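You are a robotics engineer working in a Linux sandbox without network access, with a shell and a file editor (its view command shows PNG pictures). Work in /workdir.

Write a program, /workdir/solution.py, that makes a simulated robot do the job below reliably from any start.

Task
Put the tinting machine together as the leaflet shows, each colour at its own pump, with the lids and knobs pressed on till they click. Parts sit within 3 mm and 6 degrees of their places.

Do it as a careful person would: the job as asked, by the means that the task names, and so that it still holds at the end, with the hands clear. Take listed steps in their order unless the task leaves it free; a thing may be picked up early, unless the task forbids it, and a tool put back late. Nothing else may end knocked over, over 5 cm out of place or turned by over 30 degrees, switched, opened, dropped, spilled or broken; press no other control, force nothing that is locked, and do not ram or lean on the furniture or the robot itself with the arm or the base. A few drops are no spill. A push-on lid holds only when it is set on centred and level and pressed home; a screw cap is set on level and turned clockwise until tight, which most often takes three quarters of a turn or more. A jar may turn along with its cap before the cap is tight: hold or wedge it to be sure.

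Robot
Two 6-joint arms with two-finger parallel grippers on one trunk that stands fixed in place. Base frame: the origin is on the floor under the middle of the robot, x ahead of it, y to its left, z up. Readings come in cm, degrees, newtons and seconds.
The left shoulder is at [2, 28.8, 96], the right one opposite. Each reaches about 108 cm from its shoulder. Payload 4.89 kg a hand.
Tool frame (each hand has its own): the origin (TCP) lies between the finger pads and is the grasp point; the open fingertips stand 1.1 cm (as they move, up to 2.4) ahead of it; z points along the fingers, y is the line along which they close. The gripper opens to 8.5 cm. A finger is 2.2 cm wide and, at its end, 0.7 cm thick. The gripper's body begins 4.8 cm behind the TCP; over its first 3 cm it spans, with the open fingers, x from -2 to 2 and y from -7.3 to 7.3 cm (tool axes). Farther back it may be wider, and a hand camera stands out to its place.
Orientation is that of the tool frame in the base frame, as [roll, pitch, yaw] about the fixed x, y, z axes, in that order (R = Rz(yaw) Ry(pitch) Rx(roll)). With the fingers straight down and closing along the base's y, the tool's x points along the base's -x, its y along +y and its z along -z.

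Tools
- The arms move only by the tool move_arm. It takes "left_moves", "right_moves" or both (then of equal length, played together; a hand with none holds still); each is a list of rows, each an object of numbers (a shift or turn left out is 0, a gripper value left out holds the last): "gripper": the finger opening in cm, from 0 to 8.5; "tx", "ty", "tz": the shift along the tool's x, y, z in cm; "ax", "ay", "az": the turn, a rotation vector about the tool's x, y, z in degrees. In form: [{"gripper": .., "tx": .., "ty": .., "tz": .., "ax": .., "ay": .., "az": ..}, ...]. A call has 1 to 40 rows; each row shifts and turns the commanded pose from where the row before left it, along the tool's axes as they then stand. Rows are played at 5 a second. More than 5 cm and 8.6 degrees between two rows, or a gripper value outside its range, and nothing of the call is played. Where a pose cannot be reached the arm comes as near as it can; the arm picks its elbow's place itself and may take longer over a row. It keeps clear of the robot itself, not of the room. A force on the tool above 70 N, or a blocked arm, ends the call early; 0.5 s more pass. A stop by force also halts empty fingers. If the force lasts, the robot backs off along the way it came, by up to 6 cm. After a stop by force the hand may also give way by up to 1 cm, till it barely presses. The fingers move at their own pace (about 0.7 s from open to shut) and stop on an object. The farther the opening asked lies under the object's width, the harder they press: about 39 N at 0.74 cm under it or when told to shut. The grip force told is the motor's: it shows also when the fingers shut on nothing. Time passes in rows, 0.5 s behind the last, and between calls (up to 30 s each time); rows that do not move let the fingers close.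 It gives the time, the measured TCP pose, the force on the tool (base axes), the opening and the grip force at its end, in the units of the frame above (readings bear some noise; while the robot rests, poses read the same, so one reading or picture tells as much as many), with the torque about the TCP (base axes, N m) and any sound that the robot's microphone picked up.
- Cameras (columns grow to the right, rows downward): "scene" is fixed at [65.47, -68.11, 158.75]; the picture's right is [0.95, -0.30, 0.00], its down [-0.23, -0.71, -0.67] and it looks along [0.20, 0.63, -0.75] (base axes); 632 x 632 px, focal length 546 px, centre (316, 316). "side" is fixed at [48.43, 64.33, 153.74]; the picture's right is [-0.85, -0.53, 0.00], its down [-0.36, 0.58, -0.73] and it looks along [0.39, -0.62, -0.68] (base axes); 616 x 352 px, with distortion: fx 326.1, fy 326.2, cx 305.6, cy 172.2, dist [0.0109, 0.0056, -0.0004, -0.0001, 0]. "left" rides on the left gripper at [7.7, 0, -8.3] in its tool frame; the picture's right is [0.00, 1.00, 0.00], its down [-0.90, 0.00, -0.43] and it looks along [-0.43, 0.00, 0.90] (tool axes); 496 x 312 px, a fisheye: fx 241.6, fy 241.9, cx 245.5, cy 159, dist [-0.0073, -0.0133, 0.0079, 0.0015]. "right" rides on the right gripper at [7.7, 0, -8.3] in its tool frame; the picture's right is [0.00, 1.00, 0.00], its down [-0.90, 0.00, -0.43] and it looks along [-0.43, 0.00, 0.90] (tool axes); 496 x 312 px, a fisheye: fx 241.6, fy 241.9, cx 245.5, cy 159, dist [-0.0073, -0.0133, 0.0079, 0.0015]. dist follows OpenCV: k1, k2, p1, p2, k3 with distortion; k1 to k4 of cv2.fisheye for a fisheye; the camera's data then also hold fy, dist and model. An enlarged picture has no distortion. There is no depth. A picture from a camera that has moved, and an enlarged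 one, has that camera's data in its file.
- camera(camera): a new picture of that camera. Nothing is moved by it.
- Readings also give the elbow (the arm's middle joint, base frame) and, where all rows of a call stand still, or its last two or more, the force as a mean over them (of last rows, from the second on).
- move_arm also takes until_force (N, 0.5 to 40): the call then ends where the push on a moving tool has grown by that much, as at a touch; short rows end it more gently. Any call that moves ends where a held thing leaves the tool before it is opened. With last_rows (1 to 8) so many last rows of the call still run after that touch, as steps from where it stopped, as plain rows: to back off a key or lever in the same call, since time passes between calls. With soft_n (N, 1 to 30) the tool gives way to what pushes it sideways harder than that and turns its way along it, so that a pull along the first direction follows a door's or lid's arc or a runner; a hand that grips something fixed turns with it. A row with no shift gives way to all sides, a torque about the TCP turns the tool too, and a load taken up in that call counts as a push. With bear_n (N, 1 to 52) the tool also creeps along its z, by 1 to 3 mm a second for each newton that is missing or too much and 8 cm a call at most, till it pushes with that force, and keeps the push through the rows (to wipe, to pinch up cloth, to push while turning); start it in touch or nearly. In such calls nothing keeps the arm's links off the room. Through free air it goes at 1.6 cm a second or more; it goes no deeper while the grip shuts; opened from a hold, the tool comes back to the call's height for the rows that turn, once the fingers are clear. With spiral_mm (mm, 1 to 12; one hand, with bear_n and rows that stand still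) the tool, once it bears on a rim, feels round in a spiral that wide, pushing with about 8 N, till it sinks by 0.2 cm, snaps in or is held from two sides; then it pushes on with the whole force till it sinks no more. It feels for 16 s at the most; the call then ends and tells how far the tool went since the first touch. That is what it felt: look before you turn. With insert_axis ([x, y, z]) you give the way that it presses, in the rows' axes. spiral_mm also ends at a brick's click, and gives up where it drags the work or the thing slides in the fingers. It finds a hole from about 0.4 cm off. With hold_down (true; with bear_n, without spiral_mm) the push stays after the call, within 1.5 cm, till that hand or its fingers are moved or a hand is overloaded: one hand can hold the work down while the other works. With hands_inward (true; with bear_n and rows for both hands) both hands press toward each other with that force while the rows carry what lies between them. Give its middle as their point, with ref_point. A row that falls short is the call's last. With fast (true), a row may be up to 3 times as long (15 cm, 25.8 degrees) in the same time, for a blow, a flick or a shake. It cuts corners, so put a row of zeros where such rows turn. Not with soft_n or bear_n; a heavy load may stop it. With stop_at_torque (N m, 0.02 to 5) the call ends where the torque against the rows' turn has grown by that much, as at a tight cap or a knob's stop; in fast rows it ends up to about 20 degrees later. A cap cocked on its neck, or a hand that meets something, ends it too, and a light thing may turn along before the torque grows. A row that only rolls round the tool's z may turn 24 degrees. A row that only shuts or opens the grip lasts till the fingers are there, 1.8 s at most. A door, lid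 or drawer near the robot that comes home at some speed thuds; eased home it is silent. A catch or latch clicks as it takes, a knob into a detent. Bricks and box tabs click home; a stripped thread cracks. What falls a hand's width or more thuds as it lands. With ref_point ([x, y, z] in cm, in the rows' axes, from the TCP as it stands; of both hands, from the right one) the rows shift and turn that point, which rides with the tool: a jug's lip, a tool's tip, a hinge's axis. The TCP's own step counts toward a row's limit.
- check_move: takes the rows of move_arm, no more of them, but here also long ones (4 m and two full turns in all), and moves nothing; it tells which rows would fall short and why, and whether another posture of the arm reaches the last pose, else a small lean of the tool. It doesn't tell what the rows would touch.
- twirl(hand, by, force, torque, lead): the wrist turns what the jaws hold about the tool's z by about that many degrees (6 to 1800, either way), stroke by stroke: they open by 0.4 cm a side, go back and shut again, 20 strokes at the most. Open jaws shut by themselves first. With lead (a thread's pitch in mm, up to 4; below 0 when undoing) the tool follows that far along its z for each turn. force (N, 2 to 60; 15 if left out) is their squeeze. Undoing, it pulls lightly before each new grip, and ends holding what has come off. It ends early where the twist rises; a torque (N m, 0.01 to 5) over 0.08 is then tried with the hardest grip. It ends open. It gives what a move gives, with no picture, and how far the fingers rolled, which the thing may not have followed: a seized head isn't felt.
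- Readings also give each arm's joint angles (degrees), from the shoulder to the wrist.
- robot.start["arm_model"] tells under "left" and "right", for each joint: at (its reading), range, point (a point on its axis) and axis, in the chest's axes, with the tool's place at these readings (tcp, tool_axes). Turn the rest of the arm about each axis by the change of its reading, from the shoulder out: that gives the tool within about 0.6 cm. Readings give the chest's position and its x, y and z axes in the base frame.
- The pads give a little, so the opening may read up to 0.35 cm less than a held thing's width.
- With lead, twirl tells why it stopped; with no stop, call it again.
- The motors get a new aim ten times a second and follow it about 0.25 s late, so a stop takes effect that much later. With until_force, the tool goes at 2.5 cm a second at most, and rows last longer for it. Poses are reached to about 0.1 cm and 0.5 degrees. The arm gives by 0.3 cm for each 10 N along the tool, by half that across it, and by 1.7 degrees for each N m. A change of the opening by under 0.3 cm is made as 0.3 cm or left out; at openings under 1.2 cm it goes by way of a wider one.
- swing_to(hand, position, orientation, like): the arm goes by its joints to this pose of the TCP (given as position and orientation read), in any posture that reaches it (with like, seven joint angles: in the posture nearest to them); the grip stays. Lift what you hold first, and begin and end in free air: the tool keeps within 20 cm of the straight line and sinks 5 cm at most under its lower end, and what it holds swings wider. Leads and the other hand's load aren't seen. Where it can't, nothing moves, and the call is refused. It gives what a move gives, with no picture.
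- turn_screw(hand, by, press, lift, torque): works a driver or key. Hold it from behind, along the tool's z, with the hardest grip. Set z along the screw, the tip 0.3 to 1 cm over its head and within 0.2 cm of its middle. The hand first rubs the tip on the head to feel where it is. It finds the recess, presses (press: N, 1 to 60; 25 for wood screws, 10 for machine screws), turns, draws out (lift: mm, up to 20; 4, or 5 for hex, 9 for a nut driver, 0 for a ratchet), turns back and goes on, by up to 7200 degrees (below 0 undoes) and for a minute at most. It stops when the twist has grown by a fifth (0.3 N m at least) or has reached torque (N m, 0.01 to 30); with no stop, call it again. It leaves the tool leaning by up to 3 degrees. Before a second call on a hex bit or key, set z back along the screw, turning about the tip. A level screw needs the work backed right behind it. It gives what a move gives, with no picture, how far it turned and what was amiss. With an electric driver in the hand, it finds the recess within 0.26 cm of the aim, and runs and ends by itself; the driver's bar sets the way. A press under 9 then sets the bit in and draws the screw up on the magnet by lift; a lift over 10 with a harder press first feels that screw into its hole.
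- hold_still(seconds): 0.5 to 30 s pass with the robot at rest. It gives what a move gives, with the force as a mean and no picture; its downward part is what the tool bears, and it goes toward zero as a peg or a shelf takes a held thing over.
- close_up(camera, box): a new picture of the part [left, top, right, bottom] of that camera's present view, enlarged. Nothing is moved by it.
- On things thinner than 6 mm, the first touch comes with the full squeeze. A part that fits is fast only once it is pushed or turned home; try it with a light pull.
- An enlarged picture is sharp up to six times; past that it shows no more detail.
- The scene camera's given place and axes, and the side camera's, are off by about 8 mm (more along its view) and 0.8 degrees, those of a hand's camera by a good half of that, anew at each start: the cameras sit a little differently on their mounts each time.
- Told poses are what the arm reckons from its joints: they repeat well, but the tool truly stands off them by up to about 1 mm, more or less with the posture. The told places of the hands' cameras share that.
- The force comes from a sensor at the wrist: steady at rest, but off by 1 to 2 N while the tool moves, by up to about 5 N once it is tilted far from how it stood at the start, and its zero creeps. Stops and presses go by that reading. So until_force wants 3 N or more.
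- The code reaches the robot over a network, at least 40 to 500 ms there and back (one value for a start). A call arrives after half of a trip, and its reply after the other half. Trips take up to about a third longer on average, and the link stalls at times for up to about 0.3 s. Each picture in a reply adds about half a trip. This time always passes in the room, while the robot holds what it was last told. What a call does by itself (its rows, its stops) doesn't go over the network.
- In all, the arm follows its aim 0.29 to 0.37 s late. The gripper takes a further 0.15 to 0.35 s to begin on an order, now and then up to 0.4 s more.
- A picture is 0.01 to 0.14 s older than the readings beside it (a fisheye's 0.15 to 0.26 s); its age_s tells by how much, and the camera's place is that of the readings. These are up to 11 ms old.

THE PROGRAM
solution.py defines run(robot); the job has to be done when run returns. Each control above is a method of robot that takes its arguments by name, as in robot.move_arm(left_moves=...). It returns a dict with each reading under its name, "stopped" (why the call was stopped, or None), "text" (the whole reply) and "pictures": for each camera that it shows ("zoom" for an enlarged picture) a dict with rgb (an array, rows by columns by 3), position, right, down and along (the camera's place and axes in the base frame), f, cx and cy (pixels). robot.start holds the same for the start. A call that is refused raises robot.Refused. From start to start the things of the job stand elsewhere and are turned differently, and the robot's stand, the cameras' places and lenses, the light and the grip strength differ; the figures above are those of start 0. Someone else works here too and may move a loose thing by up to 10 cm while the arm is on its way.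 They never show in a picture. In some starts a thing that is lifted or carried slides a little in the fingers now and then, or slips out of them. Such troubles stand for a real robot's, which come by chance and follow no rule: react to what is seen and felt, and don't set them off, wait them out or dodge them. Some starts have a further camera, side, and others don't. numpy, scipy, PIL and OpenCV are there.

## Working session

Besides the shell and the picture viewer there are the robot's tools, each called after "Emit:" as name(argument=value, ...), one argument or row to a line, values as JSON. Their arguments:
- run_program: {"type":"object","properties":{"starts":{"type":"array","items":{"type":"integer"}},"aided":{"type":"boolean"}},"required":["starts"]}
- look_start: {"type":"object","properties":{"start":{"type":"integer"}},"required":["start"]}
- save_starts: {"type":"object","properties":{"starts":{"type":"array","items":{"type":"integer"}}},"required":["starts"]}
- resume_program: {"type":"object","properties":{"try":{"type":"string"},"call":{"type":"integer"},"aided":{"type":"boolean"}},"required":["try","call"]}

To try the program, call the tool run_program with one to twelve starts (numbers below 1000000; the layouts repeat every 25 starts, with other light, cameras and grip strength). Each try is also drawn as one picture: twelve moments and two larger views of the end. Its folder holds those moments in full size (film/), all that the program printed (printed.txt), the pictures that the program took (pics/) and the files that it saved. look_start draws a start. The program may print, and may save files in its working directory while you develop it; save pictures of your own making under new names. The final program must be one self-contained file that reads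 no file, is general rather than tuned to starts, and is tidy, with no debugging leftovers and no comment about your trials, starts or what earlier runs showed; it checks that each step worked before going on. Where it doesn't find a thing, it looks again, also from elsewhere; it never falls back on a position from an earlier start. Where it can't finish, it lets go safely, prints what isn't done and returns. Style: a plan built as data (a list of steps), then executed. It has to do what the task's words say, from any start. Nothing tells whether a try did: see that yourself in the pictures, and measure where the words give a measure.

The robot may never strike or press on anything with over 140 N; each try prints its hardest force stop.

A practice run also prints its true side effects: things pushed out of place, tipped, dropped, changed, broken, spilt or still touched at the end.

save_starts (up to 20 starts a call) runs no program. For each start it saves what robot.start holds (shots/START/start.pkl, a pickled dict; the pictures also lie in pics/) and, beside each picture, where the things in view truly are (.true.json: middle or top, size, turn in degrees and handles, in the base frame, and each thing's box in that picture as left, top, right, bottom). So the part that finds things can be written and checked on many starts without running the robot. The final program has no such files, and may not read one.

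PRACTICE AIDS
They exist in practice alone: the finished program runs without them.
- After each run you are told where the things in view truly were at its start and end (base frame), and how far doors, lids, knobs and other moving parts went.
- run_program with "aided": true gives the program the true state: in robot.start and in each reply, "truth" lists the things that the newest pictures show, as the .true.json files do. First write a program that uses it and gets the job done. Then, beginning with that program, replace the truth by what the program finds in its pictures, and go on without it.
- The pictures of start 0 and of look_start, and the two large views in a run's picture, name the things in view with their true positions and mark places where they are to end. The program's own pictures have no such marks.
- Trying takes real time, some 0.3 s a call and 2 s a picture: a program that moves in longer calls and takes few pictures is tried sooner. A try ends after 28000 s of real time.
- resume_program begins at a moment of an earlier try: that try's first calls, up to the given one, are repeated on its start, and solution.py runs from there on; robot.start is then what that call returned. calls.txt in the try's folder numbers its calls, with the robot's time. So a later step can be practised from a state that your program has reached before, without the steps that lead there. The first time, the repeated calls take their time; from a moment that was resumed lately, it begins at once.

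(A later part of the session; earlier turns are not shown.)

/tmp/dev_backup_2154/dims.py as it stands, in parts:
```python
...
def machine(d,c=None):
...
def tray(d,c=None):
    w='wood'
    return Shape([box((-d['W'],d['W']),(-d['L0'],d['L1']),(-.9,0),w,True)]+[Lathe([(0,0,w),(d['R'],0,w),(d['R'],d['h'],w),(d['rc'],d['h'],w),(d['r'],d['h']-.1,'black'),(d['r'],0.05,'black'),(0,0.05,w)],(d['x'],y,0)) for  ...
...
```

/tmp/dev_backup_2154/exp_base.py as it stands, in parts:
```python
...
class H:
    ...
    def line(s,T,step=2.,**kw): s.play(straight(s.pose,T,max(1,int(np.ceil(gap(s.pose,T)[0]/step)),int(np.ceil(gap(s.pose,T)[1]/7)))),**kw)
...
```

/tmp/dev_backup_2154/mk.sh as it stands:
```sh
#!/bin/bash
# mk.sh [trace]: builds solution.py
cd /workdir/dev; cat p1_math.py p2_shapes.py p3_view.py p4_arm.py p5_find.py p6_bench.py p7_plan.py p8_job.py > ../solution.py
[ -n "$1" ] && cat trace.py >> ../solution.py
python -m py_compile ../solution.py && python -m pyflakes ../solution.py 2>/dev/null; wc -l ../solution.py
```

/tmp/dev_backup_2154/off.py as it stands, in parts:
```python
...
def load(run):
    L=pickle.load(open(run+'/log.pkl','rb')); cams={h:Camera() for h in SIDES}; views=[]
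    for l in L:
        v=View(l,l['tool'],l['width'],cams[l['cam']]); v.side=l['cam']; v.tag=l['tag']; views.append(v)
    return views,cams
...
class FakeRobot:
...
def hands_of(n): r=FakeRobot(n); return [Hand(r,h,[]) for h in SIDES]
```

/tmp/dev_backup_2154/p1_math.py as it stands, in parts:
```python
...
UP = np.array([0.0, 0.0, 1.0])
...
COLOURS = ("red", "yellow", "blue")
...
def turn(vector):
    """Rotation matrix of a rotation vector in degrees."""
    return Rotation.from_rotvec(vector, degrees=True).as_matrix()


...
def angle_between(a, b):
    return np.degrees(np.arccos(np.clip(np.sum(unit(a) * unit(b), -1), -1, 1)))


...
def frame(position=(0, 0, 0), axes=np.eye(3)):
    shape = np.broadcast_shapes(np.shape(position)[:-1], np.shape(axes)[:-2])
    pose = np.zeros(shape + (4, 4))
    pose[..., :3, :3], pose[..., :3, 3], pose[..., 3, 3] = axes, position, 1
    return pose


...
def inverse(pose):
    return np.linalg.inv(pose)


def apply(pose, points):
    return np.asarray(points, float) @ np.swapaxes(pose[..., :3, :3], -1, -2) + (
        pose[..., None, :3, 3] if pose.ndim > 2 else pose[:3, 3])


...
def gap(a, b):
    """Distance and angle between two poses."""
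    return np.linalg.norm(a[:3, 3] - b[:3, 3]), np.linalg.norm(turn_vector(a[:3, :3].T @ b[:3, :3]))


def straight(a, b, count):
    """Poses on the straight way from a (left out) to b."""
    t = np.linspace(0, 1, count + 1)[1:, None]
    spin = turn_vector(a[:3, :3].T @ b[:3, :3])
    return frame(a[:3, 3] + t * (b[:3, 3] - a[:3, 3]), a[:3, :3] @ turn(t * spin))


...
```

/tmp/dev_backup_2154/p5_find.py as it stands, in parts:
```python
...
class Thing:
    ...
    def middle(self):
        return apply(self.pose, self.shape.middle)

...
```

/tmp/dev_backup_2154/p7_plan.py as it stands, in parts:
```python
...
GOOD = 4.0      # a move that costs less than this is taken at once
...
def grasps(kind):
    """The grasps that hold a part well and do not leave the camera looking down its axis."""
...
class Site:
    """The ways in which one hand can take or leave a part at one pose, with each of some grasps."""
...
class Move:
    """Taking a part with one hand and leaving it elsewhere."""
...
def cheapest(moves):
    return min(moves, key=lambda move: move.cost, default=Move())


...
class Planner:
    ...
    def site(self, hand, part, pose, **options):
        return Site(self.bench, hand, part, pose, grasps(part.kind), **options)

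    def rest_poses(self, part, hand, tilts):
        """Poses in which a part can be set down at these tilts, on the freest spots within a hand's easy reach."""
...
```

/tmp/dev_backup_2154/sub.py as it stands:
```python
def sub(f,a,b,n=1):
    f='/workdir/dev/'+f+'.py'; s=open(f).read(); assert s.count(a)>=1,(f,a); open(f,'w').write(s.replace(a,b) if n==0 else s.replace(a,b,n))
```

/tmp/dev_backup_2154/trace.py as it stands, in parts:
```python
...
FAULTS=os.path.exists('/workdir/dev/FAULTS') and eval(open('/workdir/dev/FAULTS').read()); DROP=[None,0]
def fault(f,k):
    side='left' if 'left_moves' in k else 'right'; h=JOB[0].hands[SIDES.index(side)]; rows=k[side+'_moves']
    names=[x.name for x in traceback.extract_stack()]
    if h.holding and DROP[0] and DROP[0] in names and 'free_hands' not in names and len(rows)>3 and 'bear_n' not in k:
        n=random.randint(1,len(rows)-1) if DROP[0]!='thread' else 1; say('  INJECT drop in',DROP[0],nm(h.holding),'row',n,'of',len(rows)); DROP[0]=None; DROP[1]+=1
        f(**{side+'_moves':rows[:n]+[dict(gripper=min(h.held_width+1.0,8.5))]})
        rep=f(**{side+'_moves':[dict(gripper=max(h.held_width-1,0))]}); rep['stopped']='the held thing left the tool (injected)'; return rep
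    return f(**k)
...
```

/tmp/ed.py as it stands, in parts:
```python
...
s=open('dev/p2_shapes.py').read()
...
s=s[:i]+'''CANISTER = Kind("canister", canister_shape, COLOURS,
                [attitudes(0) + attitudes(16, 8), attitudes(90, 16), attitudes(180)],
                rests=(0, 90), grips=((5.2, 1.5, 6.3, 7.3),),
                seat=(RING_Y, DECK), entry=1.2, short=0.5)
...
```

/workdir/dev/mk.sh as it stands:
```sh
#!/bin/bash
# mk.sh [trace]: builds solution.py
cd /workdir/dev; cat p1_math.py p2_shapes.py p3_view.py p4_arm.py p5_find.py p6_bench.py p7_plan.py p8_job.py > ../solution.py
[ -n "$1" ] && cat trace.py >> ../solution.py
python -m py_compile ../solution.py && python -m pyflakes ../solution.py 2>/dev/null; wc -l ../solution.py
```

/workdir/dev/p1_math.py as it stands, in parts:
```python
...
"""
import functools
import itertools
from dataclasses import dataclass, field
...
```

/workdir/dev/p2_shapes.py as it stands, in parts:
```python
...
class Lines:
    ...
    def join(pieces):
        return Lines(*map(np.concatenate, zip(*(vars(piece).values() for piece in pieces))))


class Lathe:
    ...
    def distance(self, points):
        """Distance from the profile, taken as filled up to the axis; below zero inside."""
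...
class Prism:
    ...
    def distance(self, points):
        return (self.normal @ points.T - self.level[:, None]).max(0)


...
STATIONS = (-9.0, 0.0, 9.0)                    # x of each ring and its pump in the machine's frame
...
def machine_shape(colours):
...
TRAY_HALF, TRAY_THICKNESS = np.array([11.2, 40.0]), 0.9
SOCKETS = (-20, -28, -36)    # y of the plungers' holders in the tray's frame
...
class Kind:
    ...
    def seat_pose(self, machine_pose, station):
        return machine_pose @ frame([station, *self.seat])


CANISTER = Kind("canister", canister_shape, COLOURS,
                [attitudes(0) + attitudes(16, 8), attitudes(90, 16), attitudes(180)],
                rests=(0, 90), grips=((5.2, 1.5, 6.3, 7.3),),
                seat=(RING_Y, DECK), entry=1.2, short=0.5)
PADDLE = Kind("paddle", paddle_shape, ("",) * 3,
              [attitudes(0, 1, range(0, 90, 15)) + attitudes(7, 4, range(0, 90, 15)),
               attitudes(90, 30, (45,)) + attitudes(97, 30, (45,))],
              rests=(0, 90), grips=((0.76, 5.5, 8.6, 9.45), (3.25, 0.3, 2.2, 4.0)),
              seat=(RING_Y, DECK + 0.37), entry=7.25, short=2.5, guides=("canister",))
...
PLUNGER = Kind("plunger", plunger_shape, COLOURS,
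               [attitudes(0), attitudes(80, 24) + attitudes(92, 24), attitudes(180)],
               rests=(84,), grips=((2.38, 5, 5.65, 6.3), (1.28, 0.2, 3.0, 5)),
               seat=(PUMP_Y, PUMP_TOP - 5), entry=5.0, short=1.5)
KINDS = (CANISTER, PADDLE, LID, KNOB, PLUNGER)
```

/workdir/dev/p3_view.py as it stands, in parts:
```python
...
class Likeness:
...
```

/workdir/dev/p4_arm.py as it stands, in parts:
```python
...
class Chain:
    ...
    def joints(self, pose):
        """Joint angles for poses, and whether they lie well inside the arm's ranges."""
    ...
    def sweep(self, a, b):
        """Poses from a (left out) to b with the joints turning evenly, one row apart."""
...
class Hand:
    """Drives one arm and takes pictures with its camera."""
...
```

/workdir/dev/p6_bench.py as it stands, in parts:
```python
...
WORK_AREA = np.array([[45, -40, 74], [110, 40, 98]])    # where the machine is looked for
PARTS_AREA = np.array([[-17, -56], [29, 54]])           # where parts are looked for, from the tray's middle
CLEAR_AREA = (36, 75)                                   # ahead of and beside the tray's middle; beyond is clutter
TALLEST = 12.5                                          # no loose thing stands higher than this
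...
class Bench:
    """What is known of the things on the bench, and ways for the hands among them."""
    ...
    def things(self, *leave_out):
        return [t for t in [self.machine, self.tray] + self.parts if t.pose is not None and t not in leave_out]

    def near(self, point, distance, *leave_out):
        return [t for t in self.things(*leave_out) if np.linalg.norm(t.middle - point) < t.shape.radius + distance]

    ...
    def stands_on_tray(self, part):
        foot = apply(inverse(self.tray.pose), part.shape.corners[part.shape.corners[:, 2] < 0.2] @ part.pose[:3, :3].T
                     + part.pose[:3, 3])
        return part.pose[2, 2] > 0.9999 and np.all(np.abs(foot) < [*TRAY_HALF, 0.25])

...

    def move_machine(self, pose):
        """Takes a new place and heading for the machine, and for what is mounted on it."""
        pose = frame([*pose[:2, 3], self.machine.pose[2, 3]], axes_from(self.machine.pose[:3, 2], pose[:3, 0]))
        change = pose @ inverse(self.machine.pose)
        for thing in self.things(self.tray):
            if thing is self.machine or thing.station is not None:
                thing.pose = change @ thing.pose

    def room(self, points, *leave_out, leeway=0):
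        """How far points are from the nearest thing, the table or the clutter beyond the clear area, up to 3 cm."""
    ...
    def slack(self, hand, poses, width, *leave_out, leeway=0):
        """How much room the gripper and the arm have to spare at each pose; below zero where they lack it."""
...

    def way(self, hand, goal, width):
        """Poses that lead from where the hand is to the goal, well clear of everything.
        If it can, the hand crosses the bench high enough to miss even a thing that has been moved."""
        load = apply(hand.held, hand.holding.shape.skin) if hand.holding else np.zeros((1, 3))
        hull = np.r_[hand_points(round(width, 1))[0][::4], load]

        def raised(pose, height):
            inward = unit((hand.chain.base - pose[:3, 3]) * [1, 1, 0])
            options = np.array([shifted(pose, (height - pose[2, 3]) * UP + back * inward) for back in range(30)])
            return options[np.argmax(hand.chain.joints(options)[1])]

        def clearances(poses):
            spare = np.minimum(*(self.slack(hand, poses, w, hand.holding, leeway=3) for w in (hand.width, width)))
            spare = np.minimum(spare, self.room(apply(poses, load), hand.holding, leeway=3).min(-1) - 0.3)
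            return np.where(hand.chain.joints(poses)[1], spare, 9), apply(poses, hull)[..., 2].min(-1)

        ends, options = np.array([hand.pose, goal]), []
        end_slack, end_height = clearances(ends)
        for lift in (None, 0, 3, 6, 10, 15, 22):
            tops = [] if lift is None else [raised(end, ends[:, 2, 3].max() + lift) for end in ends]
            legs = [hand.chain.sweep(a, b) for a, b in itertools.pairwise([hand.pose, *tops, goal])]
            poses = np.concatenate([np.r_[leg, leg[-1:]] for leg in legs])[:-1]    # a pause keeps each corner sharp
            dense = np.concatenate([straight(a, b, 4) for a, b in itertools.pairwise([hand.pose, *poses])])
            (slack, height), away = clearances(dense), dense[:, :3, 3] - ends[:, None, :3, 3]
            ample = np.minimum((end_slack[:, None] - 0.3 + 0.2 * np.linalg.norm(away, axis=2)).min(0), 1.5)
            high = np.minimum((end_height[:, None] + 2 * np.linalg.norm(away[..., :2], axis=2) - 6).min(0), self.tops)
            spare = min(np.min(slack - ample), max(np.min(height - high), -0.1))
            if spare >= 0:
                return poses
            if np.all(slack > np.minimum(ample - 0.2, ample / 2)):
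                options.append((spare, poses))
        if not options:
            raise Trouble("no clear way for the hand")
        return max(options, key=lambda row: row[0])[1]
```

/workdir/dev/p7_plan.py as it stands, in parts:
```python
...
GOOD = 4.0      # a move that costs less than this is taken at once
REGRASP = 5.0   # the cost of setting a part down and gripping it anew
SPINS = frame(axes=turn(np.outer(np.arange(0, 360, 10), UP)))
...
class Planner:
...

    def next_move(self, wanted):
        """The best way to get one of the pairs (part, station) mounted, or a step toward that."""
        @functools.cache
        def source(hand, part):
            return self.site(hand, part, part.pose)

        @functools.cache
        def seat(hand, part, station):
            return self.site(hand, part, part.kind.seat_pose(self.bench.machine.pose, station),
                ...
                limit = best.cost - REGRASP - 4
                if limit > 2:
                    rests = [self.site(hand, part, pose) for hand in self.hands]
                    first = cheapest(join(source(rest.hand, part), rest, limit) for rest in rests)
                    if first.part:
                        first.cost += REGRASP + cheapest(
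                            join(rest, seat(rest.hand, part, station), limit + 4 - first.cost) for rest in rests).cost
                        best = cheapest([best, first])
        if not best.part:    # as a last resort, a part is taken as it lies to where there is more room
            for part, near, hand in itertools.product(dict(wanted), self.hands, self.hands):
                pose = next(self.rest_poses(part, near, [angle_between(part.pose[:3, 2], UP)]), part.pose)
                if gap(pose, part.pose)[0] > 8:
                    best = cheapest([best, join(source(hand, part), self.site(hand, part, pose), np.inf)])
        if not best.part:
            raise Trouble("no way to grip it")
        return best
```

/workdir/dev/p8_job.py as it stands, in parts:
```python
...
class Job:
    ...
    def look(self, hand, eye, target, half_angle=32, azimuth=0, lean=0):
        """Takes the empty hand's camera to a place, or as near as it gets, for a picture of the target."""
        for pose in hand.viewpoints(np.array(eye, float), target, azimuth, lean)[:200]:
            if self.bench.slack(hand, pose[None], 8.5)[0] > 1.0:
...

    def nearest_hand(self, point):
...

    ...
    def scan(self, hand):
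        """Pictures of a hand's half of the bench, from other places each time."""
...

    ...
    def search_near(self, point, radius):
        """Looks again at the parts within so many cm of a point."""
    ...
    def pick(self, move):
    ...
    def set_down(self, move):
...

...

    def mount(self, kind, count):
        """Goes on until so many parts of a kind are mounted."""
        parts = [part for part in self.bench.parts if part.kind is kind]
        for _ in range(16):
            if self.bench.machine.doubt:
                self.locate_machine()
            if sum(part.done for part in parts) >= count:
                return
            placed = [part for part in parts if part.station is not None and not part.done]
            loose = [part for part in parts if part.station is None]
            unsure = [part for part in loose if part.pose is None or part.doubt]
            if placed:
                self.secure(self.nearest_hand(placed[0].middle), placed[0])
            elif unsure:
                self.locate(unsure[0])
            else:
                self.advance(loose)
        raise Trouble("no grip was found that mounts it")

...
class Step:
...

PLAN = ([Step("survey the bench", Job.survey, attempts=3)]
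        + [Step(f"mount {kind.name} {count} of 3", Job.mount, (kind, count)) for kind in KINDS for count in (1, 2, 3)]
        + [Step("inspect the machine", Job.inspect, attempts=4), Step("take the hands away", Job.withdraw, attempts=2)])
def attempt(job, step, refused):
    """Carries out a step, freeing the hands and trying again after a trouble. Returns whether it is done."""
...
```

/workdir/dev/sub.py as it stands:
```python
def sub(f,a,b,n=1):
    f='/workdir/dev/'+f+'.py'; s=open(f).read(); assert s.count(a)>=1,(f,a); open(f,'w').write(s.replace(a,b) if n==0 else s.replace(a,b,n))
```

```bash
cd /workdir; cat > dev/t38.py <<'EOF'
# offline dry run of the whole job on synthetic layouts, with perfect perception
exec(open('dev/off.py').read())
exec(compile(open('dev/p8_job.py').read(),'p8_job','exec'))
W=[pickle.load(open(f'dev/worlds/{n}.pkl','rb')) for n in range(25)]
def synth(seed):
    r=np.random.default_rng(seed); b=Bench()
    b.tray.pose=frame([r.choice([66.6,71.6,76.6,81.6,86.6],p=[.2,.25,.25,.22,.08]),r.choice([-13,-8,-3,2,7,12,17],p=[.04,.2,.18,.2,.18,.16,.04]),80.9]); b.table=b.floor=80.0
    w=W[r.choice([0,0,2,6,10,24])]; rel=inverse(w['tray'])@w['machine']
    if w is not W[0]: rel=frame(rel[:3,3]*[r.uniform(.3,1),r.choice([-1,1]),0],turn(UP*r.uniform(0,360)))
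    b.machine.pose=b.tray.pose@rel; b.colours=list(COLOURS); b.machine.shape=machine_shape(b.colours)
    sock=[apply(b.tray.pose,[0,y,0]) for y in SOCKETS]
    for k in r.permutation(15):
        p=b.parts[k]
        for _ in range(200):
            w=W[r.integers(25)]; pose=b.tray.pose@inverse(w['tray'])@w['parts'][k//3*3+r.integers(3)]; m=apply(pose,p.shape.middle)
            insock=min(np.linalg.norm((m-s)[:2]) for s in sock)<.6
            if not insock and (pose[2,2]>.999 or abs(pose[2,2])<.2 and max(np.abs(apply(inverse(b.tray.pose),m))[:2]-TRAY_HALF+5)<0 or max(np.abs(apply(inverse(b.tray.pose),m))[:2]-TRAY_HALF-5)>0):
                pose=frame(m)@frame(axes=turn(UP*r.uniform(0,360)))@frame(-m)@pose
            sk=apply(pose,p.shape.skin)
            if all(t.distance(sk).min()>GAP for t in b.things(b.tray)) and (insock or b.tray.distance(sk).min()>-.25): p.pose=pose; break
        else: return synth(seed+10000)
    return b
GAP=float(os.environ.get('GAP',1.0)); NOTE=[]
def play(s,poses,grip=None,rest=2,**o):
    if len(poses):
        q,ok=s.chain.joints(poses)
        if not ok.all() and np.maximum(s.chain.limits[:,0]-q,q-s.chain.limits[:,1]).max()>5: NOTE.append(f'limit{np.maximum(s.chain.limits[:,0]-q,q-s.chain.limits[:,1]).max(0).argmax()}')
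        s.pose=poses[-1].copy()
    if o.get('until_force')==38: s.sounds.append('snap')
    if grip is not None: s.width=min(grip,8.5)
    if s.holding: s.holding.pose=s.pose@s.held
    return True
Hand.play=play; Hand.picture=lambda s,*a:None
_take=Hand.take
def take(s,part,width):
    g=s.grip; s.grip=lambda w:setattr(s,'width',width-.1); _take(s,part,width); del s.grip
Hand.take=take
OK=Likeness(1,1,1,1)
Job.sight_part=Job.sight_hold=lambda s,*a:OK; Job.sight_machine=lambda s,*a:s.bench.machine.pose; Job.seated=lambda s,*a:True
Job.sight_seat=lambda s,h,v,x:(h.holding.kind.seat_pose(s.bench.machine.pose,x),np.zeros(3))
Bench.forget_absent=Bench.find_parts=lambda s,*a,**k:None
def locate(s,p): s.search_near(p.middle,3); p.doubt=False
Job.locate=locate
_sd=Job.set_down
def sd(s,m): _sd(s,m); m.part.pose=m.goal; NOTE.append(f'rg:{m.part.kind.name[:3]}{angle_between(m.goal[:3,2],UP):.0f}')
Job.set_down=sd
_pick=Job.pick
def pk(s,m):
    if m.cost>14: NOTE.append(f'c{m.cost:.0f}:{m.part.kind.name[:3]}')
    _pick(s,m)
Job.pick=pk
def survey(s):
    b=s.bench; T=s.true; b.floor=WORK_AREA[1,2]; (low,high)=WORK_AREA
    t=np.array([(low[0]+high[0])/2,-4,low[2]+8]); s.look(s.nearest_hand(t),[t[0]-15,-4,high[2]+24],t,36)
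    b.machine.pose=T.machine.pose; b.floor=b.machine.pose[2,3]+TALLEST; c=apply(b.machine.pose,UP)
    for hand in reversed(s.hands):
        side=np.sign(hand.chain.base[1])
        for offset,azimuth,lean in (([-4,12*side,24],-60*side,5),([-3,3*side,25],0,-10),([-20,0,20],0,32),([-7,-9*side,24],45*side,10)): s.look(hand,c+offset,c,34,azimuth,lean)
        s.scan(hand)
    s.bench=s.planner.bench=T
    for p in T.parts: p.doubt=not T.stands_on_tray(p)
PLAN[0].action=survey
FakeRobot.Refused=KeyError
if __name__=='__main__':
  for seed in map(int,sys.argv[1:]):
    NOTE.clear(); t0=time.time(); b=synth(seed); rel=inverse(b.tray.pose)@b.machine.pose; job=Job(FakeRobot(seed)); job.true=b; _print=print; msgs=[]
    print=lambda *a:msgs.append(' '.join(a)); done=all(attempt(job,st,KeyError) for st in PLAN); print=_print
    print(seed,'OK ' if done else 'FAIL',b.tray.pose[:2,3].round(),f'M{np.degrees(np.arctan2(rel[1,0],rel[0,0])):.0f}',' '.join(NOTE),'|',' / '.join(dict.fromkeys(msgs)),f'{time.time()-t0:.0f}s',flush=True)
EOF
export OMP_NUM_THREADS=1 OPENBLAS_NUM_THREADS=1; (timeout 500 python dev/t38.py $(seq 0 9) > /tmp/a.txt 2>&1 &  timeout 500 python dev/t38.py $(seq 10 19) > /tmp/b.txt 2>&1; wait); cat /tmp/a.txt /tmp/b.txt | cut -c1-250
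```

```text
0 OK  [77. -3.] M-90  |  9s
1 OK  [77. 12.] M-90  |  9s
2 OK  [72. -3.] M-144  |  5s
3 OK  [67. -8.] M-90 rg:plu84 |  11s
4 FAIL [87.  2.] M-141  | mount paddle 3 of 3: no way to grip it 119s
5 OK  [82. 12.] M19 rg:kno0 c15:plu | mount knob 2 of 3: no clear way for the hand 15s
6 OK  [77. -3.] M-5  |  5s
7 OK  [77. 12.] M108  |  6s
8 OK  [72. 17.] M-90  |  5s
9 OK  [82. -3.] M-90  |  5s
10 OK  [87. -8.] M-175 rg:kno0 c21:kno rg:kno90 | mount knob 2 of 3: no clear way for the hand 14s
11 OK  [67.  2.] M53 c20:kno rg:kno90 |  15s
12 OK  [72. 12.] M-90  |  5s
13 OK  [82. 12.] M-90 c17:pad rg:pad90 rg:kno0 | mount knob 1 of 3: no clear way for the hand 11s
14 OK  [82. -3.] M-90  |  7s
15 OK  [77. 12.] M-90  |  6s
16 OK  [77.  2.] M-136  |  10s
17 OK  [82. -8.] M77  |  5s
18 OK  [72.  7.] M-11  |  5s
19 OK  [72. 12.] M112  |  4s
```

```bash
cd /workdir; export OMP_NUM_THREADS=1 OPENBLAS_NUM_THREADS=1; (timeout 560 python dev/t38.py $(seq 20 59) > /tmp/a.txt 2>&1 &  timeout 560 python dev/t38.py $(seq 60 99) > /tmp/b.txt 2>&1; wait); cat /tmp/a.txt /tmp/b.txt | grep -E "FAIL|mount|limit|Error|insp|surv|hands" | cut -c1-220; cat /tmp/a.txt /tmp/b.txt | wc -l
```

```text
23 OK  [77.  7.] M-90 rg:kno0 | mount knob 2 of 3: no clear way for the hand 5s
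35 OK  [72.  2.] M35 rg:can0 | mount canister 1 of 3: no clear way for the hand 9s
37 OK  [82.  7.] M-90 rg:kno0 | mount knob 3 of 3: no clear way for the hand 12s
39 OK  [77.  2.] M-151 rg:kno48 | mount knob 3 of 3: no clear way for the hand 13s
41 OK  [87.  7.] M-54 rg:pad90 rg:kno48 | mount knob 2 of 3: no clear way for the hand 17s
44 OK  [67. -3.] M58 rg:kno48 | mount knob 3 of 3: no clear way for the hand 15s
46 OK  [82. -8.] M-24 rg:kno48 | mount knob 3 of 3: no clear way for the hand 13s
54 OK  [72.  2.] M31 rg:pad0 | mount paddle 1 of 3: no clear way for the hand 5s
56 FAIL [ 82. -13.] M-164  | mount plunger 3 of 3: no way to grip it 60s
58 OK  [72. 12.] M-56 rg:kno0 | mount knob 2 of 3: no clear way for the hand 8s
63 FAIL [77. 17.] M72  | mount paddle 1 of 3: no clear way for the hand 3s
64 FAIL [87.  2.] M-90  | mount plunger 3 of 3: no way to grip it 195s
76 FAIL [82. 17.] M28  | mount paddle 1 of 3: no clear way for the hand / mount plunger 1 of 3: no clear way for the hand 7s
88 OK  [72.  7.] M-122 c15:pad rg:pad90 rg:kno0 | mount knob 3 of 3: no clear way for the hand 20s
73
```

```bash
cd /workdir; cat > dev/t39.py <<'EOF'
import sys; A=sys.argv[1:]; __name__='x'
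exec(open('dev/t38.py').read())
import traceback
_way=Bench.way
class Stop(Exception): pass
def way(s,hand,goal,width):
    try: return _way(s,hand,goal,width)
    except Trouble:
        print(' from',[x.name for x in traceback.extract_stack()][-4:-1],hand.side,'holding',hand.holding and hand.holding.kind.name)
        for n,p in (('a',hand.pose),('b',goal)):
            q,ok=hand.chain.joints(p); print('  ',n,p[:3,3],'lean %.0f'%angle_between(p[:3,2],-UP),'q',q.round(),ok,'slack',s.slack(hand,p[None],hand.width,hand.holding,leeway=3), 'load',hand.holding and s.room(apply(p@hand.held,hand.holding.shape.skin),hand.holding).min())
        raise Stop
Bench.way=way
for seed in map(int,A):
    b=synth(seed); job=Job(FakeRobot(seed)); job.true=b; print(seed)
    try: all(attempt(job,st,KeyError) for st in PLAN)
    except Stop: pass
EOF
python dev/t39.py 23 37 39 35 54 63 76 5
```

```text
23
 from ['insert', 'line_up', 'travel'] right holding knob
   a [ 65.57 -12.91  85.96] lean 10 q [ 11.  30.  98. 133.  82. -58.] True slack [0.89] load 1.3643986239237553
   b [79.41  6.85 99.66] lean 10 q [ 25.  53.  37. 100.  89.  -5.] True slack [2.] load 3.0
37
 from ['insert', 'line_up', 'travel'] right holding knob
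   a [ 76.59 -26.98  85.96] lean 10 q [ -0.  36.  89. 133.  85. -31.] True slack [0.81] load 1.2487452203153753
   b [84.41 -2.1  99.66] lean 10 q [ 18.  53.  38. 100.  90.  -1.] True slack [2.] load 3.0
39
 from ['insert', 'line_up', 'travel'] right holding knob
   a [ 67.58 -37.22  85.85] lean 20 q [-15.  23. 113. 149.  74. -52.] True slack [0.23] load 1.675470263503548
   b [71.17 -3.58 99.54] lean 20 q [ 20.  29.  83. 132.  90.   0.] True slack [2.] load 3.0
35
 from ['insert', 'line_up', 'travel'] left holding canister
   a [75.68 34.44 89.61] lean 0 q [ -5.  34.  83. 116.  90.  -5.] True slack [2.] load 1.0766075828030846
   b [69.25 -4.15 94.42] lean 0 q [ 26.  43.  60. 103.  90.  -4.] True slack [2.] load 2.692840251357109
54
 from ['insert', 'line_up', 'travel'] right holding paddle
   a [ 77.18 -37.47  93.4 ] lean 0 q [ -7.  33.  77. 111.  90. -18.] True slack [2.] load 0.8643359500888828
   b [ 66.17   1.96 104.64] lean 0 q [26. 35. 59. 93. 90. -4.] True slack [2.] load 3.0
63
 from ['search_near', 'look', 'travel'] right holding None
   a [ 40.01 -52.49 116.  ] lean 0 q [-39. -22. 105.  83.  90. -39.] True slack [0.55] load None
   b [ 83.52 -24.2   99.47] lean 20 q [  0.  34.  74. 126.  80. -28.] True slack [2.] load None
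76
 from ['search_near', 'look', 'travel'] right holding None
   a [ 40.   -52.49 115.99] lean 0 q [-39. -22. 105.  83.  90. -39.] True slack [0.55] load None
   b [ 89.41 -10.18  99.36] lean 20 q [ 10.  48.  50. 117.  83. -18.] True slack [2.] load None
5
 from ['insert', 'line_up', 'travel'] right holding knob
   a [ 71.85 -18.65  85.98] lean 30 q [  6.  32. 108. 169.  83. -12.] True slack [1.43] load 2.001742315111315
   b [83.41 14.34 99.68] lean 30 q [ 28.  55.  41. 126.  89.  -2.] True slack [2.] load 3.0
```

```bash
cd /workdir; cat > dev/t39.py <<'EOF'
import sys; A=sys.argv[1:]; __name__='x'
exec(open('dev/t38.py').read())
import traceback,inspect,textwrap
src=open('dev/p6_bench.py').read(); src=textwrap.dedent(src[src.index('    def way(self'):]).replace("        if spare >= 0:","        k=np.argmin(slack-np.minimum(ample-.2,ample/2)); DBG.append(f'   lift {lift} worst {slack[k]:.2f} ample {ample[k]:.2f} at {dense[k,:3,3]-hand.pose[:3,3]} {k}/{len(dense)}')\n        if spare >= 0:")
DBG=[]; exec(src); _way=way
class Stop(Exception): pass
def way(s,hand,goal,width):
    DBG.clear()
    try: return _way(s,hand,goal,width)
    except Trouble:
        print(' from',[x.name for x in traceback.extract_stack()][-4:-1],hand.side,'holding',hand.holding and hand.holding.kind.name,hand.pose[:3,3]); print('\n'.join(DBG[1::2]))
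        print('   near',[(t.kind and t.kind.name,(t.middle-hand.pose[:3,3]).round(1)) for t in s.near(hand.pose[:3,3],3,s.tray,s.machine,hand.holding)])
        raise Stop
Bench.way=way
for seed in map(int,A):
    b=synth(seed); job=Job(FakeRobot(seed)); job.true=b; print(seed)
    try: all(attempt(job,st,KeyError) for st in PLAN)
    except Stop: pass
EOF
python dev/t39.py 23 37 39 35 54 5 | cut -c1-200
```

```text
23
 from ['insert', 'line_up', 'travel'] right holding knob [ 65.57 -12.91  85.96]
   lift 0 worst 0.40 ample 1.43 at [0.39 0.08 4.17] 4/56
   lift 6 worst 0.27 ample 1.35 at [0.64 0.13 3.75] 3/64
   lift 15 worst 0.14 ample 1.37 at [1.06 0.21 3.77] 3/76
   near [('plunger', array([ 1.2,  3.5, -1.8]))]
37
 from ['insert', 'line_up', 'travel'] right holding knob [ 76.59 -26.98  85.96]
   lift 0 worst 0.13 ample 1.19 at [ 0.34 -0.    3.34] 3/56
   lift 6 worst -0.06 ample 1.28 at [ 0.61 -0.    3.78] 3/64
   lift 15 worst -0.35 ample 1.30 at [ 1.04 -0.01  3.82] 3/76
   near [('plunger', array([ 3. ,  1.9, -1.8]))]
39
 from ['insert', 'line_up', 'travel'] right holding knob [ 67.58 -37.22  85.85]
   lift 0 worst 0.04 ample 0.59 at [ 0.4 -0.1  3.3] 3/64
   lift 6 worst -0.01 ample 0.68 at [ 0.7  -0.18  3.69] 3/72
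   lift 15 worst -0.25 ample 0.77 at [ 1.2  -0.31  4.03] 4/92
   near [('plunger', array([ 4.4, -0.2, -1.7])), ('plunger', array([ 0.6,  4.4, -1.7]))]
35
 from ['insert', 'line_up', 'travel'] left holding canister [75.68 34.44 89.61]
   lift 0 worst 0.52 ample 1.50 at [ 0.3  -2.81  4.86] 14/60
   lift 6 worst 0.53 ample 1.37 at [0.26 0.02 4.45] 4/68
   lift 15 worst 0.08 ample 1.45 at [0.74 0.06 4.8 ] 4/84
   near []
54
 from ['insert', 'line_up', 'travel'] right holding paddle [ 77.18 -37.47  93.4 ]
   lift 0 worst 0.27 ample 1.01 at [ 0.29 -0.04  3.69] 3/64
   lift 6 worst -0.04 ample 1.11 at [ 0.61 -0.08  4.21] 3/72
   lift 15 worst -0.42 ample 1.15 at [ 1.2  -0.15  4.25] 3/88
   near []
5
 from ['insert', 'line_up', 'travel'] right holding knob [ 71.85 -18.65  85.98]
   lift 0 worst 0.55 ample 1.50 at [0.38 0.04 3.33] 3/64
   lift 6 worst 0.39 ample 1.50 at [0.5  0.05 2.8 ] 2/72
   lift 15 worst 0.09 ample 1.50 at [0.81 0.09 2.79] 2/88
   near [('plunger', array([ 3.5,  3.3, -1.8]))]
```

View /workdir/start0/pics/000_scene.png

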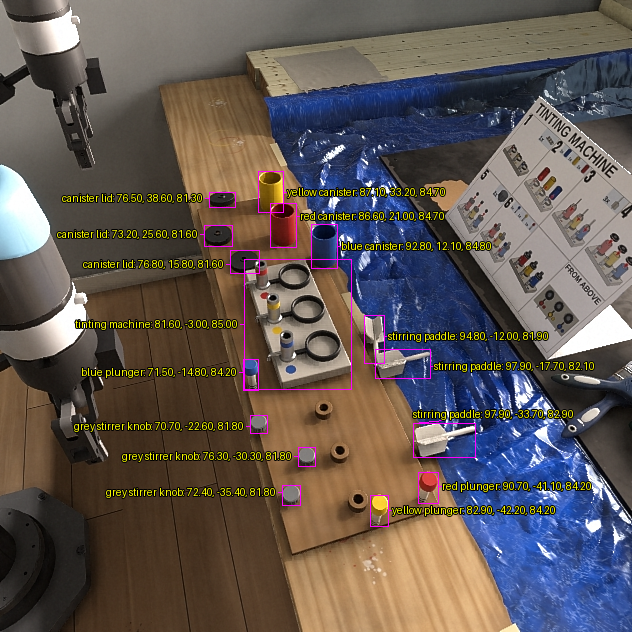

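```bash
cd /workdir; python - <<'EOF'
exec(open('dev/sub.py').read())
sub('p6_bench','''            tops = [] if lift is None else [raised(end, ends[:, 2, 3].max() + lift) for end in ends]
            legs = [hand.chain.sweep(a, b) for a, b in itertools.pairwise([hand.pose, *tops, goal])]
''','''            if lift is None:
                legs = [hand.chain.sweep(*ends)]
            else:
                up, over = (raised(end, ends[:, 2, 3].max() + lift) for end in ends)
                legs = [line(hand.pose, up), hand.chain.sweep(up, over), line(over, goal)]
''')
sub('p6_bench','''        def clearances(poses):''','''        def line(a, b):
            return straight(a, b, int(gap(a, b)[0] / 4.4) + 1)

        def clearances(poses):''')
sub('p6_bench','CLEAR_AREA = (36, 75) ','CLEAR_AREA = (36, 78) ')
EOF
export OMP_NUM_THREADS=1 OPENBLAS_NUM_THREADS=1; (timeout 560 python dev/t38.py 5 10 13 23 35 37 39 41 > /tmp/a.txt 2>&1 &  timeout 560 python dev/t38.py 44 46 54 58 63 76 88 > /tmp/b.txt 2>&1; wait); cat /tmp/a.txt /tmp/b.txt | cut -c1-200
cat > /tmp/q.py <<'EOF'
import sys; __name__='x'
exec(open('dev/t38.py').read())
for seed,k in ((4,PADDLE),(56,PLUNGER),(64,PLUNGER)):
    b=synth(seed); print(seed,b.tray.pose[:3,3],b.machine.pose[:3,3],[(p.middle.round(1).tolist(),p.pose[:3,2].round(1).tolist()) for p in b.parts if p.kind is k])
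EOF
python /tmp/q.py
```

```text
5 OK  [82. 12.] M19  |  13s
10 OK  [87. -8.] M-175 rg:kno0 c21:kno rg:kno90 | mount knob 2 of 3: no clear way for the hand 10s
13 OK  [82. 12.] M-90 c17:pad rg:pad90 rg:kno0 | mount knob 1 of 3: no clear way for the hand 9s
23 OK  [77.  7.] M-90 rg:kno0 | mount knob 2 of 3: no clear way for the hand 5s
35 OK  [72.  2.] M35  |  7s
37 OK  [82.  7.] M-90 rg:kno0 | mount knob 3 of 3: no clear way for the hand 11s
39 OK  [77.  2.] M-151  |  9s
41 OK  [87.  7.] M-54 rg:kno48 | mount knob 2 of 3: no clear way for the hand 7s
44 OK  [67. -3.] M58 rg:kno48 | mount knob 3 of 3: no clear way for the hand 15s
46 OK  [82. -8.] M-24 rg:kno48 | mount knob 3 of 3: no clear way for the hand 13s
54 OK  [72.  2.] M31  |  5s
58 OK  [72. 12.] M-56 rg:kno0 | mount knob 2 of 3: no clear way for the hand 9s
63 OK  [77. 17.] M72  |  9s
76 OK  [82. 17.] M28  |  6s
88 OK  [72.  7.] M-122 c15:pad rg:pad90 |  22s
4 [86.6  2.  80.9] [89.01 -1.13 80.9 ] [([103.1, -19.4, 82.4], [0.3, -1.0, 0.1]), ([103.3, -4.8, 82.2], [-0.9, 0.5, 0.0]), ([91.9, -36.0, 85.8], [-0.0, -0.0, 1.0])]
56 [ 81.6 -13.   80.9] [ 87.06 -16.13  80.9 ] [([96.0, -22.9, 81.4], [1.0, 0.0, 0.2]), ([91.6, -41.7, 84.2], [-0.0, 0.0, 1.0]), ([71.8, -23.6, 84.2], [-0.0, 0.0, 1.0])]
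64 [86.6  2.  80.9] [87.12  2.01 80.89] [([77.9, -40.2, 81.3], [0.0, -1.0, -0.1]), ([76.5, -9.8, 84.2], [0.0, 0.0, 1.0]), ([98.8, 0.5, 83.3], [0.0, -0.0, 1.0])]
```

```bash
cd /workdir; python - <<'EOF'
exec(open('dev/sub.py').read())
sub('p6_bench','np.minimum(ample - 0.2, ample / 2)','np.minimum(ample - 0.2, 0.3)')
EOF
cat > /tmp/q.py <<'EOF'
import sys; A=sys.argv[1:]; __name__='x'
exec(open('dev/t38.py').read())
def real(n):
    b=Bench(); w=W[n]; b.machine.pose,b.tray.pose=w['machine'],w['tray']; b.table=b.floor=w['tray'][2,3]-.9
    for p,q in zip(b.parts,w['parts']): p.pose=q
    return b
def cost(P,p):
    g=grasps(p.kind); best=np.inf
    for h in P.hands:
        s=P.site(h,p,p.pose)
        for k in np.argsort(g.costs+s.bound):
            if g.costs[k]+s.bound[k]>=best-.2: break
            best=min(best,g.costs[k]+s.best(k)[0])
    return best
for a in A:
    b=real(int(a[1:])) if a[0]=='r' else synth(int(a)); P=Planner(b,hands_of(0)); out=[]; t0=time.time()
    for p in b.parts[3:]:
        if b.machine.distance(p.middle[None])[0]>14: continue
        c0=cost(P,p); old=[q.pose for q in b.parts]
        for i,q in enumerate(b.parts):
            if KINDS.index(q.kind)<KINDS.index(p.kind): q.pose=q.kind.seat_pose(b.machine.pose,STATIONS[i%3])
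        c1=cost(P,p)
        for q,o in zip(b.parts,old): q.pose=o
        if c1>3.5: out.append(f'{p.kind.name} t{angle_between(p.pose[:3,2],UP):.0f} {c0:.1f}>{c1:.1f}')
    print(a,out,f'{time.time()-t0:.0f}s',flush=True)
EOF
export OMP_NUM_THREADS=1 OPENBLAS_NUM_THREADS=1; (python /tmp/q.py $(seq -f r%g 0 24) > /tmp/a.txt 2>&1 & python /tmp/q.py 4 56 64 5 10 11 13 88 > /tmp/b.txt 2>&1; wait); grep -v '\[\]' /tmp/a.txt; cat /tmp/b.txt
```

```text
r0 ['paddle t91 3.2>6.1'] 6s
r12 ['paddle t88 3.8>3.8'] 4s
r14 ['plunger t0 0.5>5.3'] 39s
r15 ['plunger t79 3.0>8.8'] 14s
r18 ['plunger t0 0.9>7.5'] 36s
r22 ['paddle t90 1.9>7.8'] 15s
4 ['paddle t88 12.0>inf'] 38s
56 ['plunger t79 3.4>inf'] 8s
64 ['plunger t0 1.5>inf'] 32s
5 ['paddle t90 3.7>3.8'] 2s
10 [] 3s
11 [] 1s
13 [] 3s
88 [] 6s
```

```bash
cd /workdir; python - <<'EOF'
exec(open('dev/sub.py').read())
sub('p1_math','import functools\n','import copy\nimport functools\n')
sub('p6_bench','''    def move_machine(self, pose):''','''    def foreseen(self, kind):
        """The bench as it will be when the turn of this kind of part has come."""
        bench, earlier = copy.copy(self), KINDS[:KINDS.index(kind)]
        bench.parts = [Thing(part.shape, part.kind, pose=part.kind.seat_pose(self.machine.pose, station))
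                       if part.kind in earlier else part for part, station in zip(self.parts, STATIONS * len(KINDS))]
        return bench

    def move_machine(self, pose):''')
sub('p7_plan','''        if not best.part:    # as a last resort, a part is taken as it lies to where there is more room
            for part, near, hand in itertools.product(dict(wanted), self.hands, self.hands):
                pose = next(self.rest_poses(part, near, [angle_between(part.pose[:3, 2], UP)]), part.pose)
                if gap(pose, part.pose)[0] > 8:
                    best = cheapest([best, join(source(hand, part), self.site(hand, part, pose), np.inf)])
''','''        if not best.part:
            best = cheapest(map(self.removal, dict(wanted)))
''')
sub('p7_plan','''    def next_move(self, wanted):''','''    def shut_in(self, part):
        """Whether the parts that are mounted before this one will leave no fair way to grip it where it is."""
        bench, holds = self.bench.foreseen(part.kind), grasps(part.kind)
        for site in (Site(bench, hand, part, part.pose, holds) for hand in self.hands):
            bounds = holds.costs + site.bound
            if any(holds.costs[k] + site.best(k)[0] < POOR for k in np.argsort(bounds) if bounds[k] < POOR):
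                return False
        return True

    def removal(self, part):
        """The best move that takes a part to where there is more room."""
        best, sources = Move(), [self.site(hand, part, part.pose) for hand in self.hands]
        for tilts in (part.kind.rests, [angle_between(part.pose[:3, 2], UP)]):
            for near, source in itertools.product(self.hands, sources):
                for pose in self.rest_poses(part, near, tilts):
                    if gap(pose, part.pose)[0] > 8 and source.bound.min() < best.cost - GOOD:
                        best = cheapest([best, join(source, self.site(source.hand, part, pose), best.cost)])
            if best.part:
                break
        return best

    def next_move(self, wanted):''')
sub('p7_plan','''REGRASP = 5.0 ''','''POOR = 12.0     # a grasp that costs more than this is not counted on
REGRASP = 5.0 ''')
sub('p8_job','''    def mount(self, kind, count):''','''    def make_room(self):
        """Takes away the parts that would be out of reach behind the mounted ones."""
        for part in self.bench.parts:
            beside = part.pose is not None and self.bench.machine.distance(part.middle[None])[0] < 14
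            if beside and part.kind is not CANISTER and self.planner.shut_in(part):
                self.locate(part)
                move = self.planner.removal(part)
                if move.part:
                    self.pick(move)
                    self.set_down(move)
                    self.locate(part)

    def mount(self, kind, count):''')
sub('p8_job','''PLAN = ([Step("survey the bench", Job.survey, attempts=3)]''','''PLAN = ([Step("survey the bench", Job.survey, attempts=3), Step("make room", Job.make_room)]''')
EOF
export OMP_NUM_THREADS=1 OPENBLAS_NUM_THREADS=1; (timeout 560 python dev/t38.py 4 56 10 13 23 37 > /tmp/a.txt 2>&1 &  timeout 560 python dev/t38.py 64 41 44 46 58 > /tmp/b.txt 2>&1; wait); cat /tmp/a.txt /tmp/b.txt | cut -c1-200
```

```text
4 OK  [87.  2.] M-141 c14:pad rg:pad0 |  46s
56 OK  [ 82. -13.] M-164 rg:plu84 |  27s
10 OK  [87. -8.] M-175 c21:kno rg:kno90 |  9s
13 OK  [82. 12.] M-90 c17:pad rg:pad90 rg:kno0 | mount knob 1 of 3: no clear way for the hand 9s
23 OK  [77.  7.] M-90  |  4s
37 OK  [82.  7.] M-90  |  11s
64 OK  [87.  2.] M-90 rg:plu84 |  38s
41 OK  [87.  7.] M-54  |  6s
44 OK  [67. -3.] M58 rg:kno48 | mount knob 3 of 3: no clear way for the hand 15s
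46 OK  [82. -8.] M-24 rg:kno48 | mount knob 3 of 3: no clear way for the hand 13s
58 OK  [72. 12.] M-56  |  8s
```

```bash
cd /workdir; sed -i 's/np.minimum(ample-.2,ample\/2)/np.minimum(ample-.2,.3)/' dev/t39.py; python dev/t39.py 13 44 46 | cut -c1-200
```

```text
13
 from ['insert', 'line_up', 'travel'] right holding knob [ 71.3  -19.29  85.88]
   lift 0 worst 0.29 ample 0.65 at [0.   0.   2.57] 2/64
   lift 6 worst 0.29 ample 0.53 at [0.   0.   1.97] 1/72
   lift 15 worst 0.29 ample 0.54 at [0.   0.   2.05] 1/84
   near [('plunger', array([ 1.9, -3.6, -1.7]))]
44
 from ['insert', 'line_up', 'travel'] right holding knob [ 56.22 -31.37  85.99]
   lift 0 worst -0.07 ample 0.60 at [0.   0.   2.57] 2/80
   lift 6 worst -0.07 ample 0.68 at [0.   0.   2.95] 2/88
   lift 15 worst -0.07 ample 0.70 at [0.   0.   3.07] 2/104
   near [('plunger', array([ 4.1,  1. , -1.8])), ('plunger', array([-0.7,  4.3, -1.8]))]
46
 from ['insert', 'line_up', 'travel'] right holding knob [ 71.07 -36.27  85.99]
   lift 0 worst -0.15 ample 0.60 at [0.   0.   2.57] 2/68
   lift 6 worst -0.15 ample 0.68 at [0.   0.   2.95] 2/76
   lift 15 worst -0.15 ample 0.50 at [0.   0.   2.05] 1/92
   near [('plunger', array([ 4.2,  0.9, -1.8])), ('plunger', array([-0.4,  4.1, -1.8]))]
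```

```bash
cd /workdir; python - <<'EOF'
s=open('dev/t38.py').read()
s=s.replace("def synth(seed):\n","def synth(seed):\n    if seed>=1000 and seed<1025:\n        b=Bench(); w=W[seed-1000]; b.machine.pose,b.tray.pose=w['machine'].copy(),w['tray']; b.table=b.floor=w['tray'][2,3]-.9; b.colours=list(COLOURS)\n        for p,q in zip(b.parts,w['parts']): p.pose=q\n        return b\n")
open('dev/t38.py','w').write(s)
EOF
export OMP_NUM_THREADS=1 OPENBLAS_NUM_THREADS=1; (timeout 570 python dev/t38.py $(seq 1000 1024) > /tmp/a.txt 2>&1 &  timeout 570 python dev/t38.py $(seq 100 150) > /tmp/b.txt 2>&1; wait); grep -E "rg|c[0-9]|FAIL|mount|limit|Error" /tmp/a.txt | cut -c1-150;  grep -E "FAIL|mount|limit|Error|insp|surv|hands|room" /tmp/b.txt | cut -c1-220; wc -l /tmp/a.txt /tmp/b.txt
```

```text
1000 OK  [82. -3.] M-90 c15:pad rg:pad90 c16:pad rg:pad90 |  28s
1002 OK  [72. -8.] M92 rg:pad90 |  12s
1004 OK  [66. -8.] M-90 rg:plu84 |  10s
1005 OK  [72.  2.] M-90 rg:pad90 |  15s
1009 OK  [80.  7.] M-90 c17:pad rg:pad90 |  26s
1013 OK  [72.  2.] M-90 rg:pad90 |  10s
1015 OK  [82.  7.] M-90 c16:pad rg:pad90 c22:plu rg:plu84 |  35s
1016 OK  [77. -8.] M-90 rg:pad90 |  16s
1019 OK  [82. -4.] M-90 c17:pad rg:pad90 c21:kno rg:kno90 |  24s
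1022 OK  [82. -3.] M-90 c21:pad rg:pad90 |  25s
  25 /tmp/a.txt
  31 /tmp/b.txt
  56 total
```

```bash
cd /workdir; awk '{t=$NF; sub("s","",t); if (t>25) print}' /tmp/b.txt | cut -c1-200; tail -1 /tmp/b.txt; export OMP_NUM_THREADS=1 OPENBLAS_NUM_THREADS=1; (timeout 570 python dev/t38.py $(seq 131 160) > /tmp/a.txt 2>&1 &  timeout 570 python dev/t38.py $(seq 161 200) > /tmp/b.txt 2>&1; wait); cat /tmp/a.txt /tmp/b.txt | grep -E "FAIL|mount|limit|Error|insp|surv|hands|room" | cut -c1-220; wc -l /tmp/a.txt /tmp/b.txt
```

```text
100 OK  [82.  2.] M-90  |  5s
102 OK  [67.  2.] M-90  |  9s
103 OK  [72. -8.] M-51  |  6s
104 OK  [82.  7.] M-90  |  4s
107 OK  [77.  2.] M177  |  6s
108 OK  [82.  7.] M-90 rg:plu84 c15:pad |  81s
109 OK  [77. 12.] M-144  |  7s
111 OK  [67. -8.] M-84  |  5s
112 OK  [67. 12.] M28  |  4s
113 OK  [67. -8.] M165  |  5s
115 OK  [82.  2.] M-90 c16:pad rg:pad90 |  26s
116 OK  [67. 12.] M-90 rg:pad0 rg:pad90 c20:kno rg:kno90 |  32s
122 OK  [82. -8.] M-64 rg:pad90 |  32s
123 OK  [77. -8.] M63  |  6s
124 OK  [82.  7.] M-124 c19:pad rg:pad90 |  28s
126 OK  [67. 12.] M44  |  5s
127 OK  [67. -8.] M114 rg:pad90 |  41s
128 OK  [77.  2.] M29 c21:plu rg:plu84 |  26s
129 OK  [72. -8.] M-81  |  6s
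130 OK  [77. -8.] M-89  |  18s
135 OK  [77. -3.] M-90 rg:kno48 | mount knob 3 of 3: no clear way for the hand 6s
159 OK  [82.  2.] M-90 rg:kno0 | mount knob 3 of 3: no clear way for the hand 20s
165 OK  [77.  2.] M-51 c17:pad rg:pad90 | mount paddle 3 of 3: no clear way for the hand 34s
167 OK  [67.  7.] M-73 rg:pad0 rg:pad90 | mount paddle 1 of 3: no clear way for the hand 10s
194 OK  [82. 12.] M168 rg:pad0 | mount paddle 1 of 3: no clear way for the hand 12s
  30 /tmp/a.txt
  38 /tmp/b.txt
  68 total
```

```bash
cd /workdir; python dev/t39.py 165 167 194 | cut -c1-200
```

```text
165
 from ['sd', 'set_down', 'travel'] left holding paddle [92.97  3.05 86.66]
   lift 0 worst -3.05 ample 1.50 at [-8.65 -5.66  0.27] 18/44
   lift 6 worst -1.64 ample 1.50 at [-9.33 -6.15  6.49] 23/52
   lift 15 worst 0.25 ample 0.68 at [-25.26  -9.39   4.13] 63/68
   near []
167
 from ['insert', 'line_up', 'travel'] right holding paddle [ 69.4  -30.06  93.51]
   lift 0 worst 0.25 ample 0.70 at [0.   0.   3.75] 3/72
   lift 6 worst 0.25 ample 0.60 at [0.   0.   3.23] 2/80
   lift 15 worst 0.25 ample 0.61 at [0.   0.   3.28] 2/92
   near []
194
 from ['insert', 'line_up', 'travel'] right holding paddle [ 86.52 -24.54  93.52]
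   lift 0 worst 0.29 ample 0.55 at [0.   0.   2.81] 2/60
   lift 6 worst 0.29 ample 0.64 at [0.   0.   3.23] 2/68
   lift 15 worst 0.29 ample 0.65 at [0.   0.   3.28] 2/84
   near []
```

```bash
cd /workdir; python - <<'EOF'
exec(open('dev/sub.py').read())
sub('p6_bench','''            spare = min(np.min(slack - ample), max(np.min(height - high), -0.1))
            if spare >= 0:
                return poses
            if np.all(slack > np.minimum(ample - 0.2, 0.3)):
                options.append((spare, poses))
''','''            lack = max(np.max(ample - slack), 0) + np.clip(np.max(high - height), 0, 0.2)
            if lack == 0:
                return poses
            if np.all(slack > np.minimum(ample - 0.2, 0.15)):
                options.append((lack, poses))
''')
sub('p6_bench','''        return max(options, key=lambda row: row[0])[1]''','''        return min(options, key=lambda row: row[0])[1]''')
EOF
export OMP_NUM_THREADS=1 OPENBLAS_NUM_THREADS=1; (timeout 570 python dev/t38.py 165 167 194 135 159 13 $(seq 201 225) > /tmp/a.txt 2>&1 &  timeout 570 python dev/t38.py $(seq 1000 1024) > /tmp/b.txt 2>&1; wait); cat /tmp/a.txt /tmp/b.txt | grep -E "FAIL|mount|limit|Error|insp|surv|hands|room" | cut -c1-220; wc -l /tmp/a.txt /tmp/b.txt
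```

```text
135 OK  [77. -3.] M-90 rg:kno48 | mount knob 3 of 3: no clear way for the hand 5s
219 OK  [77. -3.] M-90 rg:pad90 | mount paddle 3 of 3: no clear way for the hand 24s
  31 /tmp/a.txt
  25 /tmp/b.txt
  56 total
```

```bash
cd /workdir; python - <<'EOF'
s=open('dev/trace.py').read()
s=s.replace("def fault(f,k):","if FAULTS and 'poor' in FAULTS: POOR=FAULTS['poor']\ndef fault(f,k):",1)
open('dev/trace.py','w').write(s)
EOF
echo "dict(where=['lift'],most=0,p=0,poor=4.5)" > dev/FAULTS; dev/mk.sh t
```

```text
1984 ../solution.py
```

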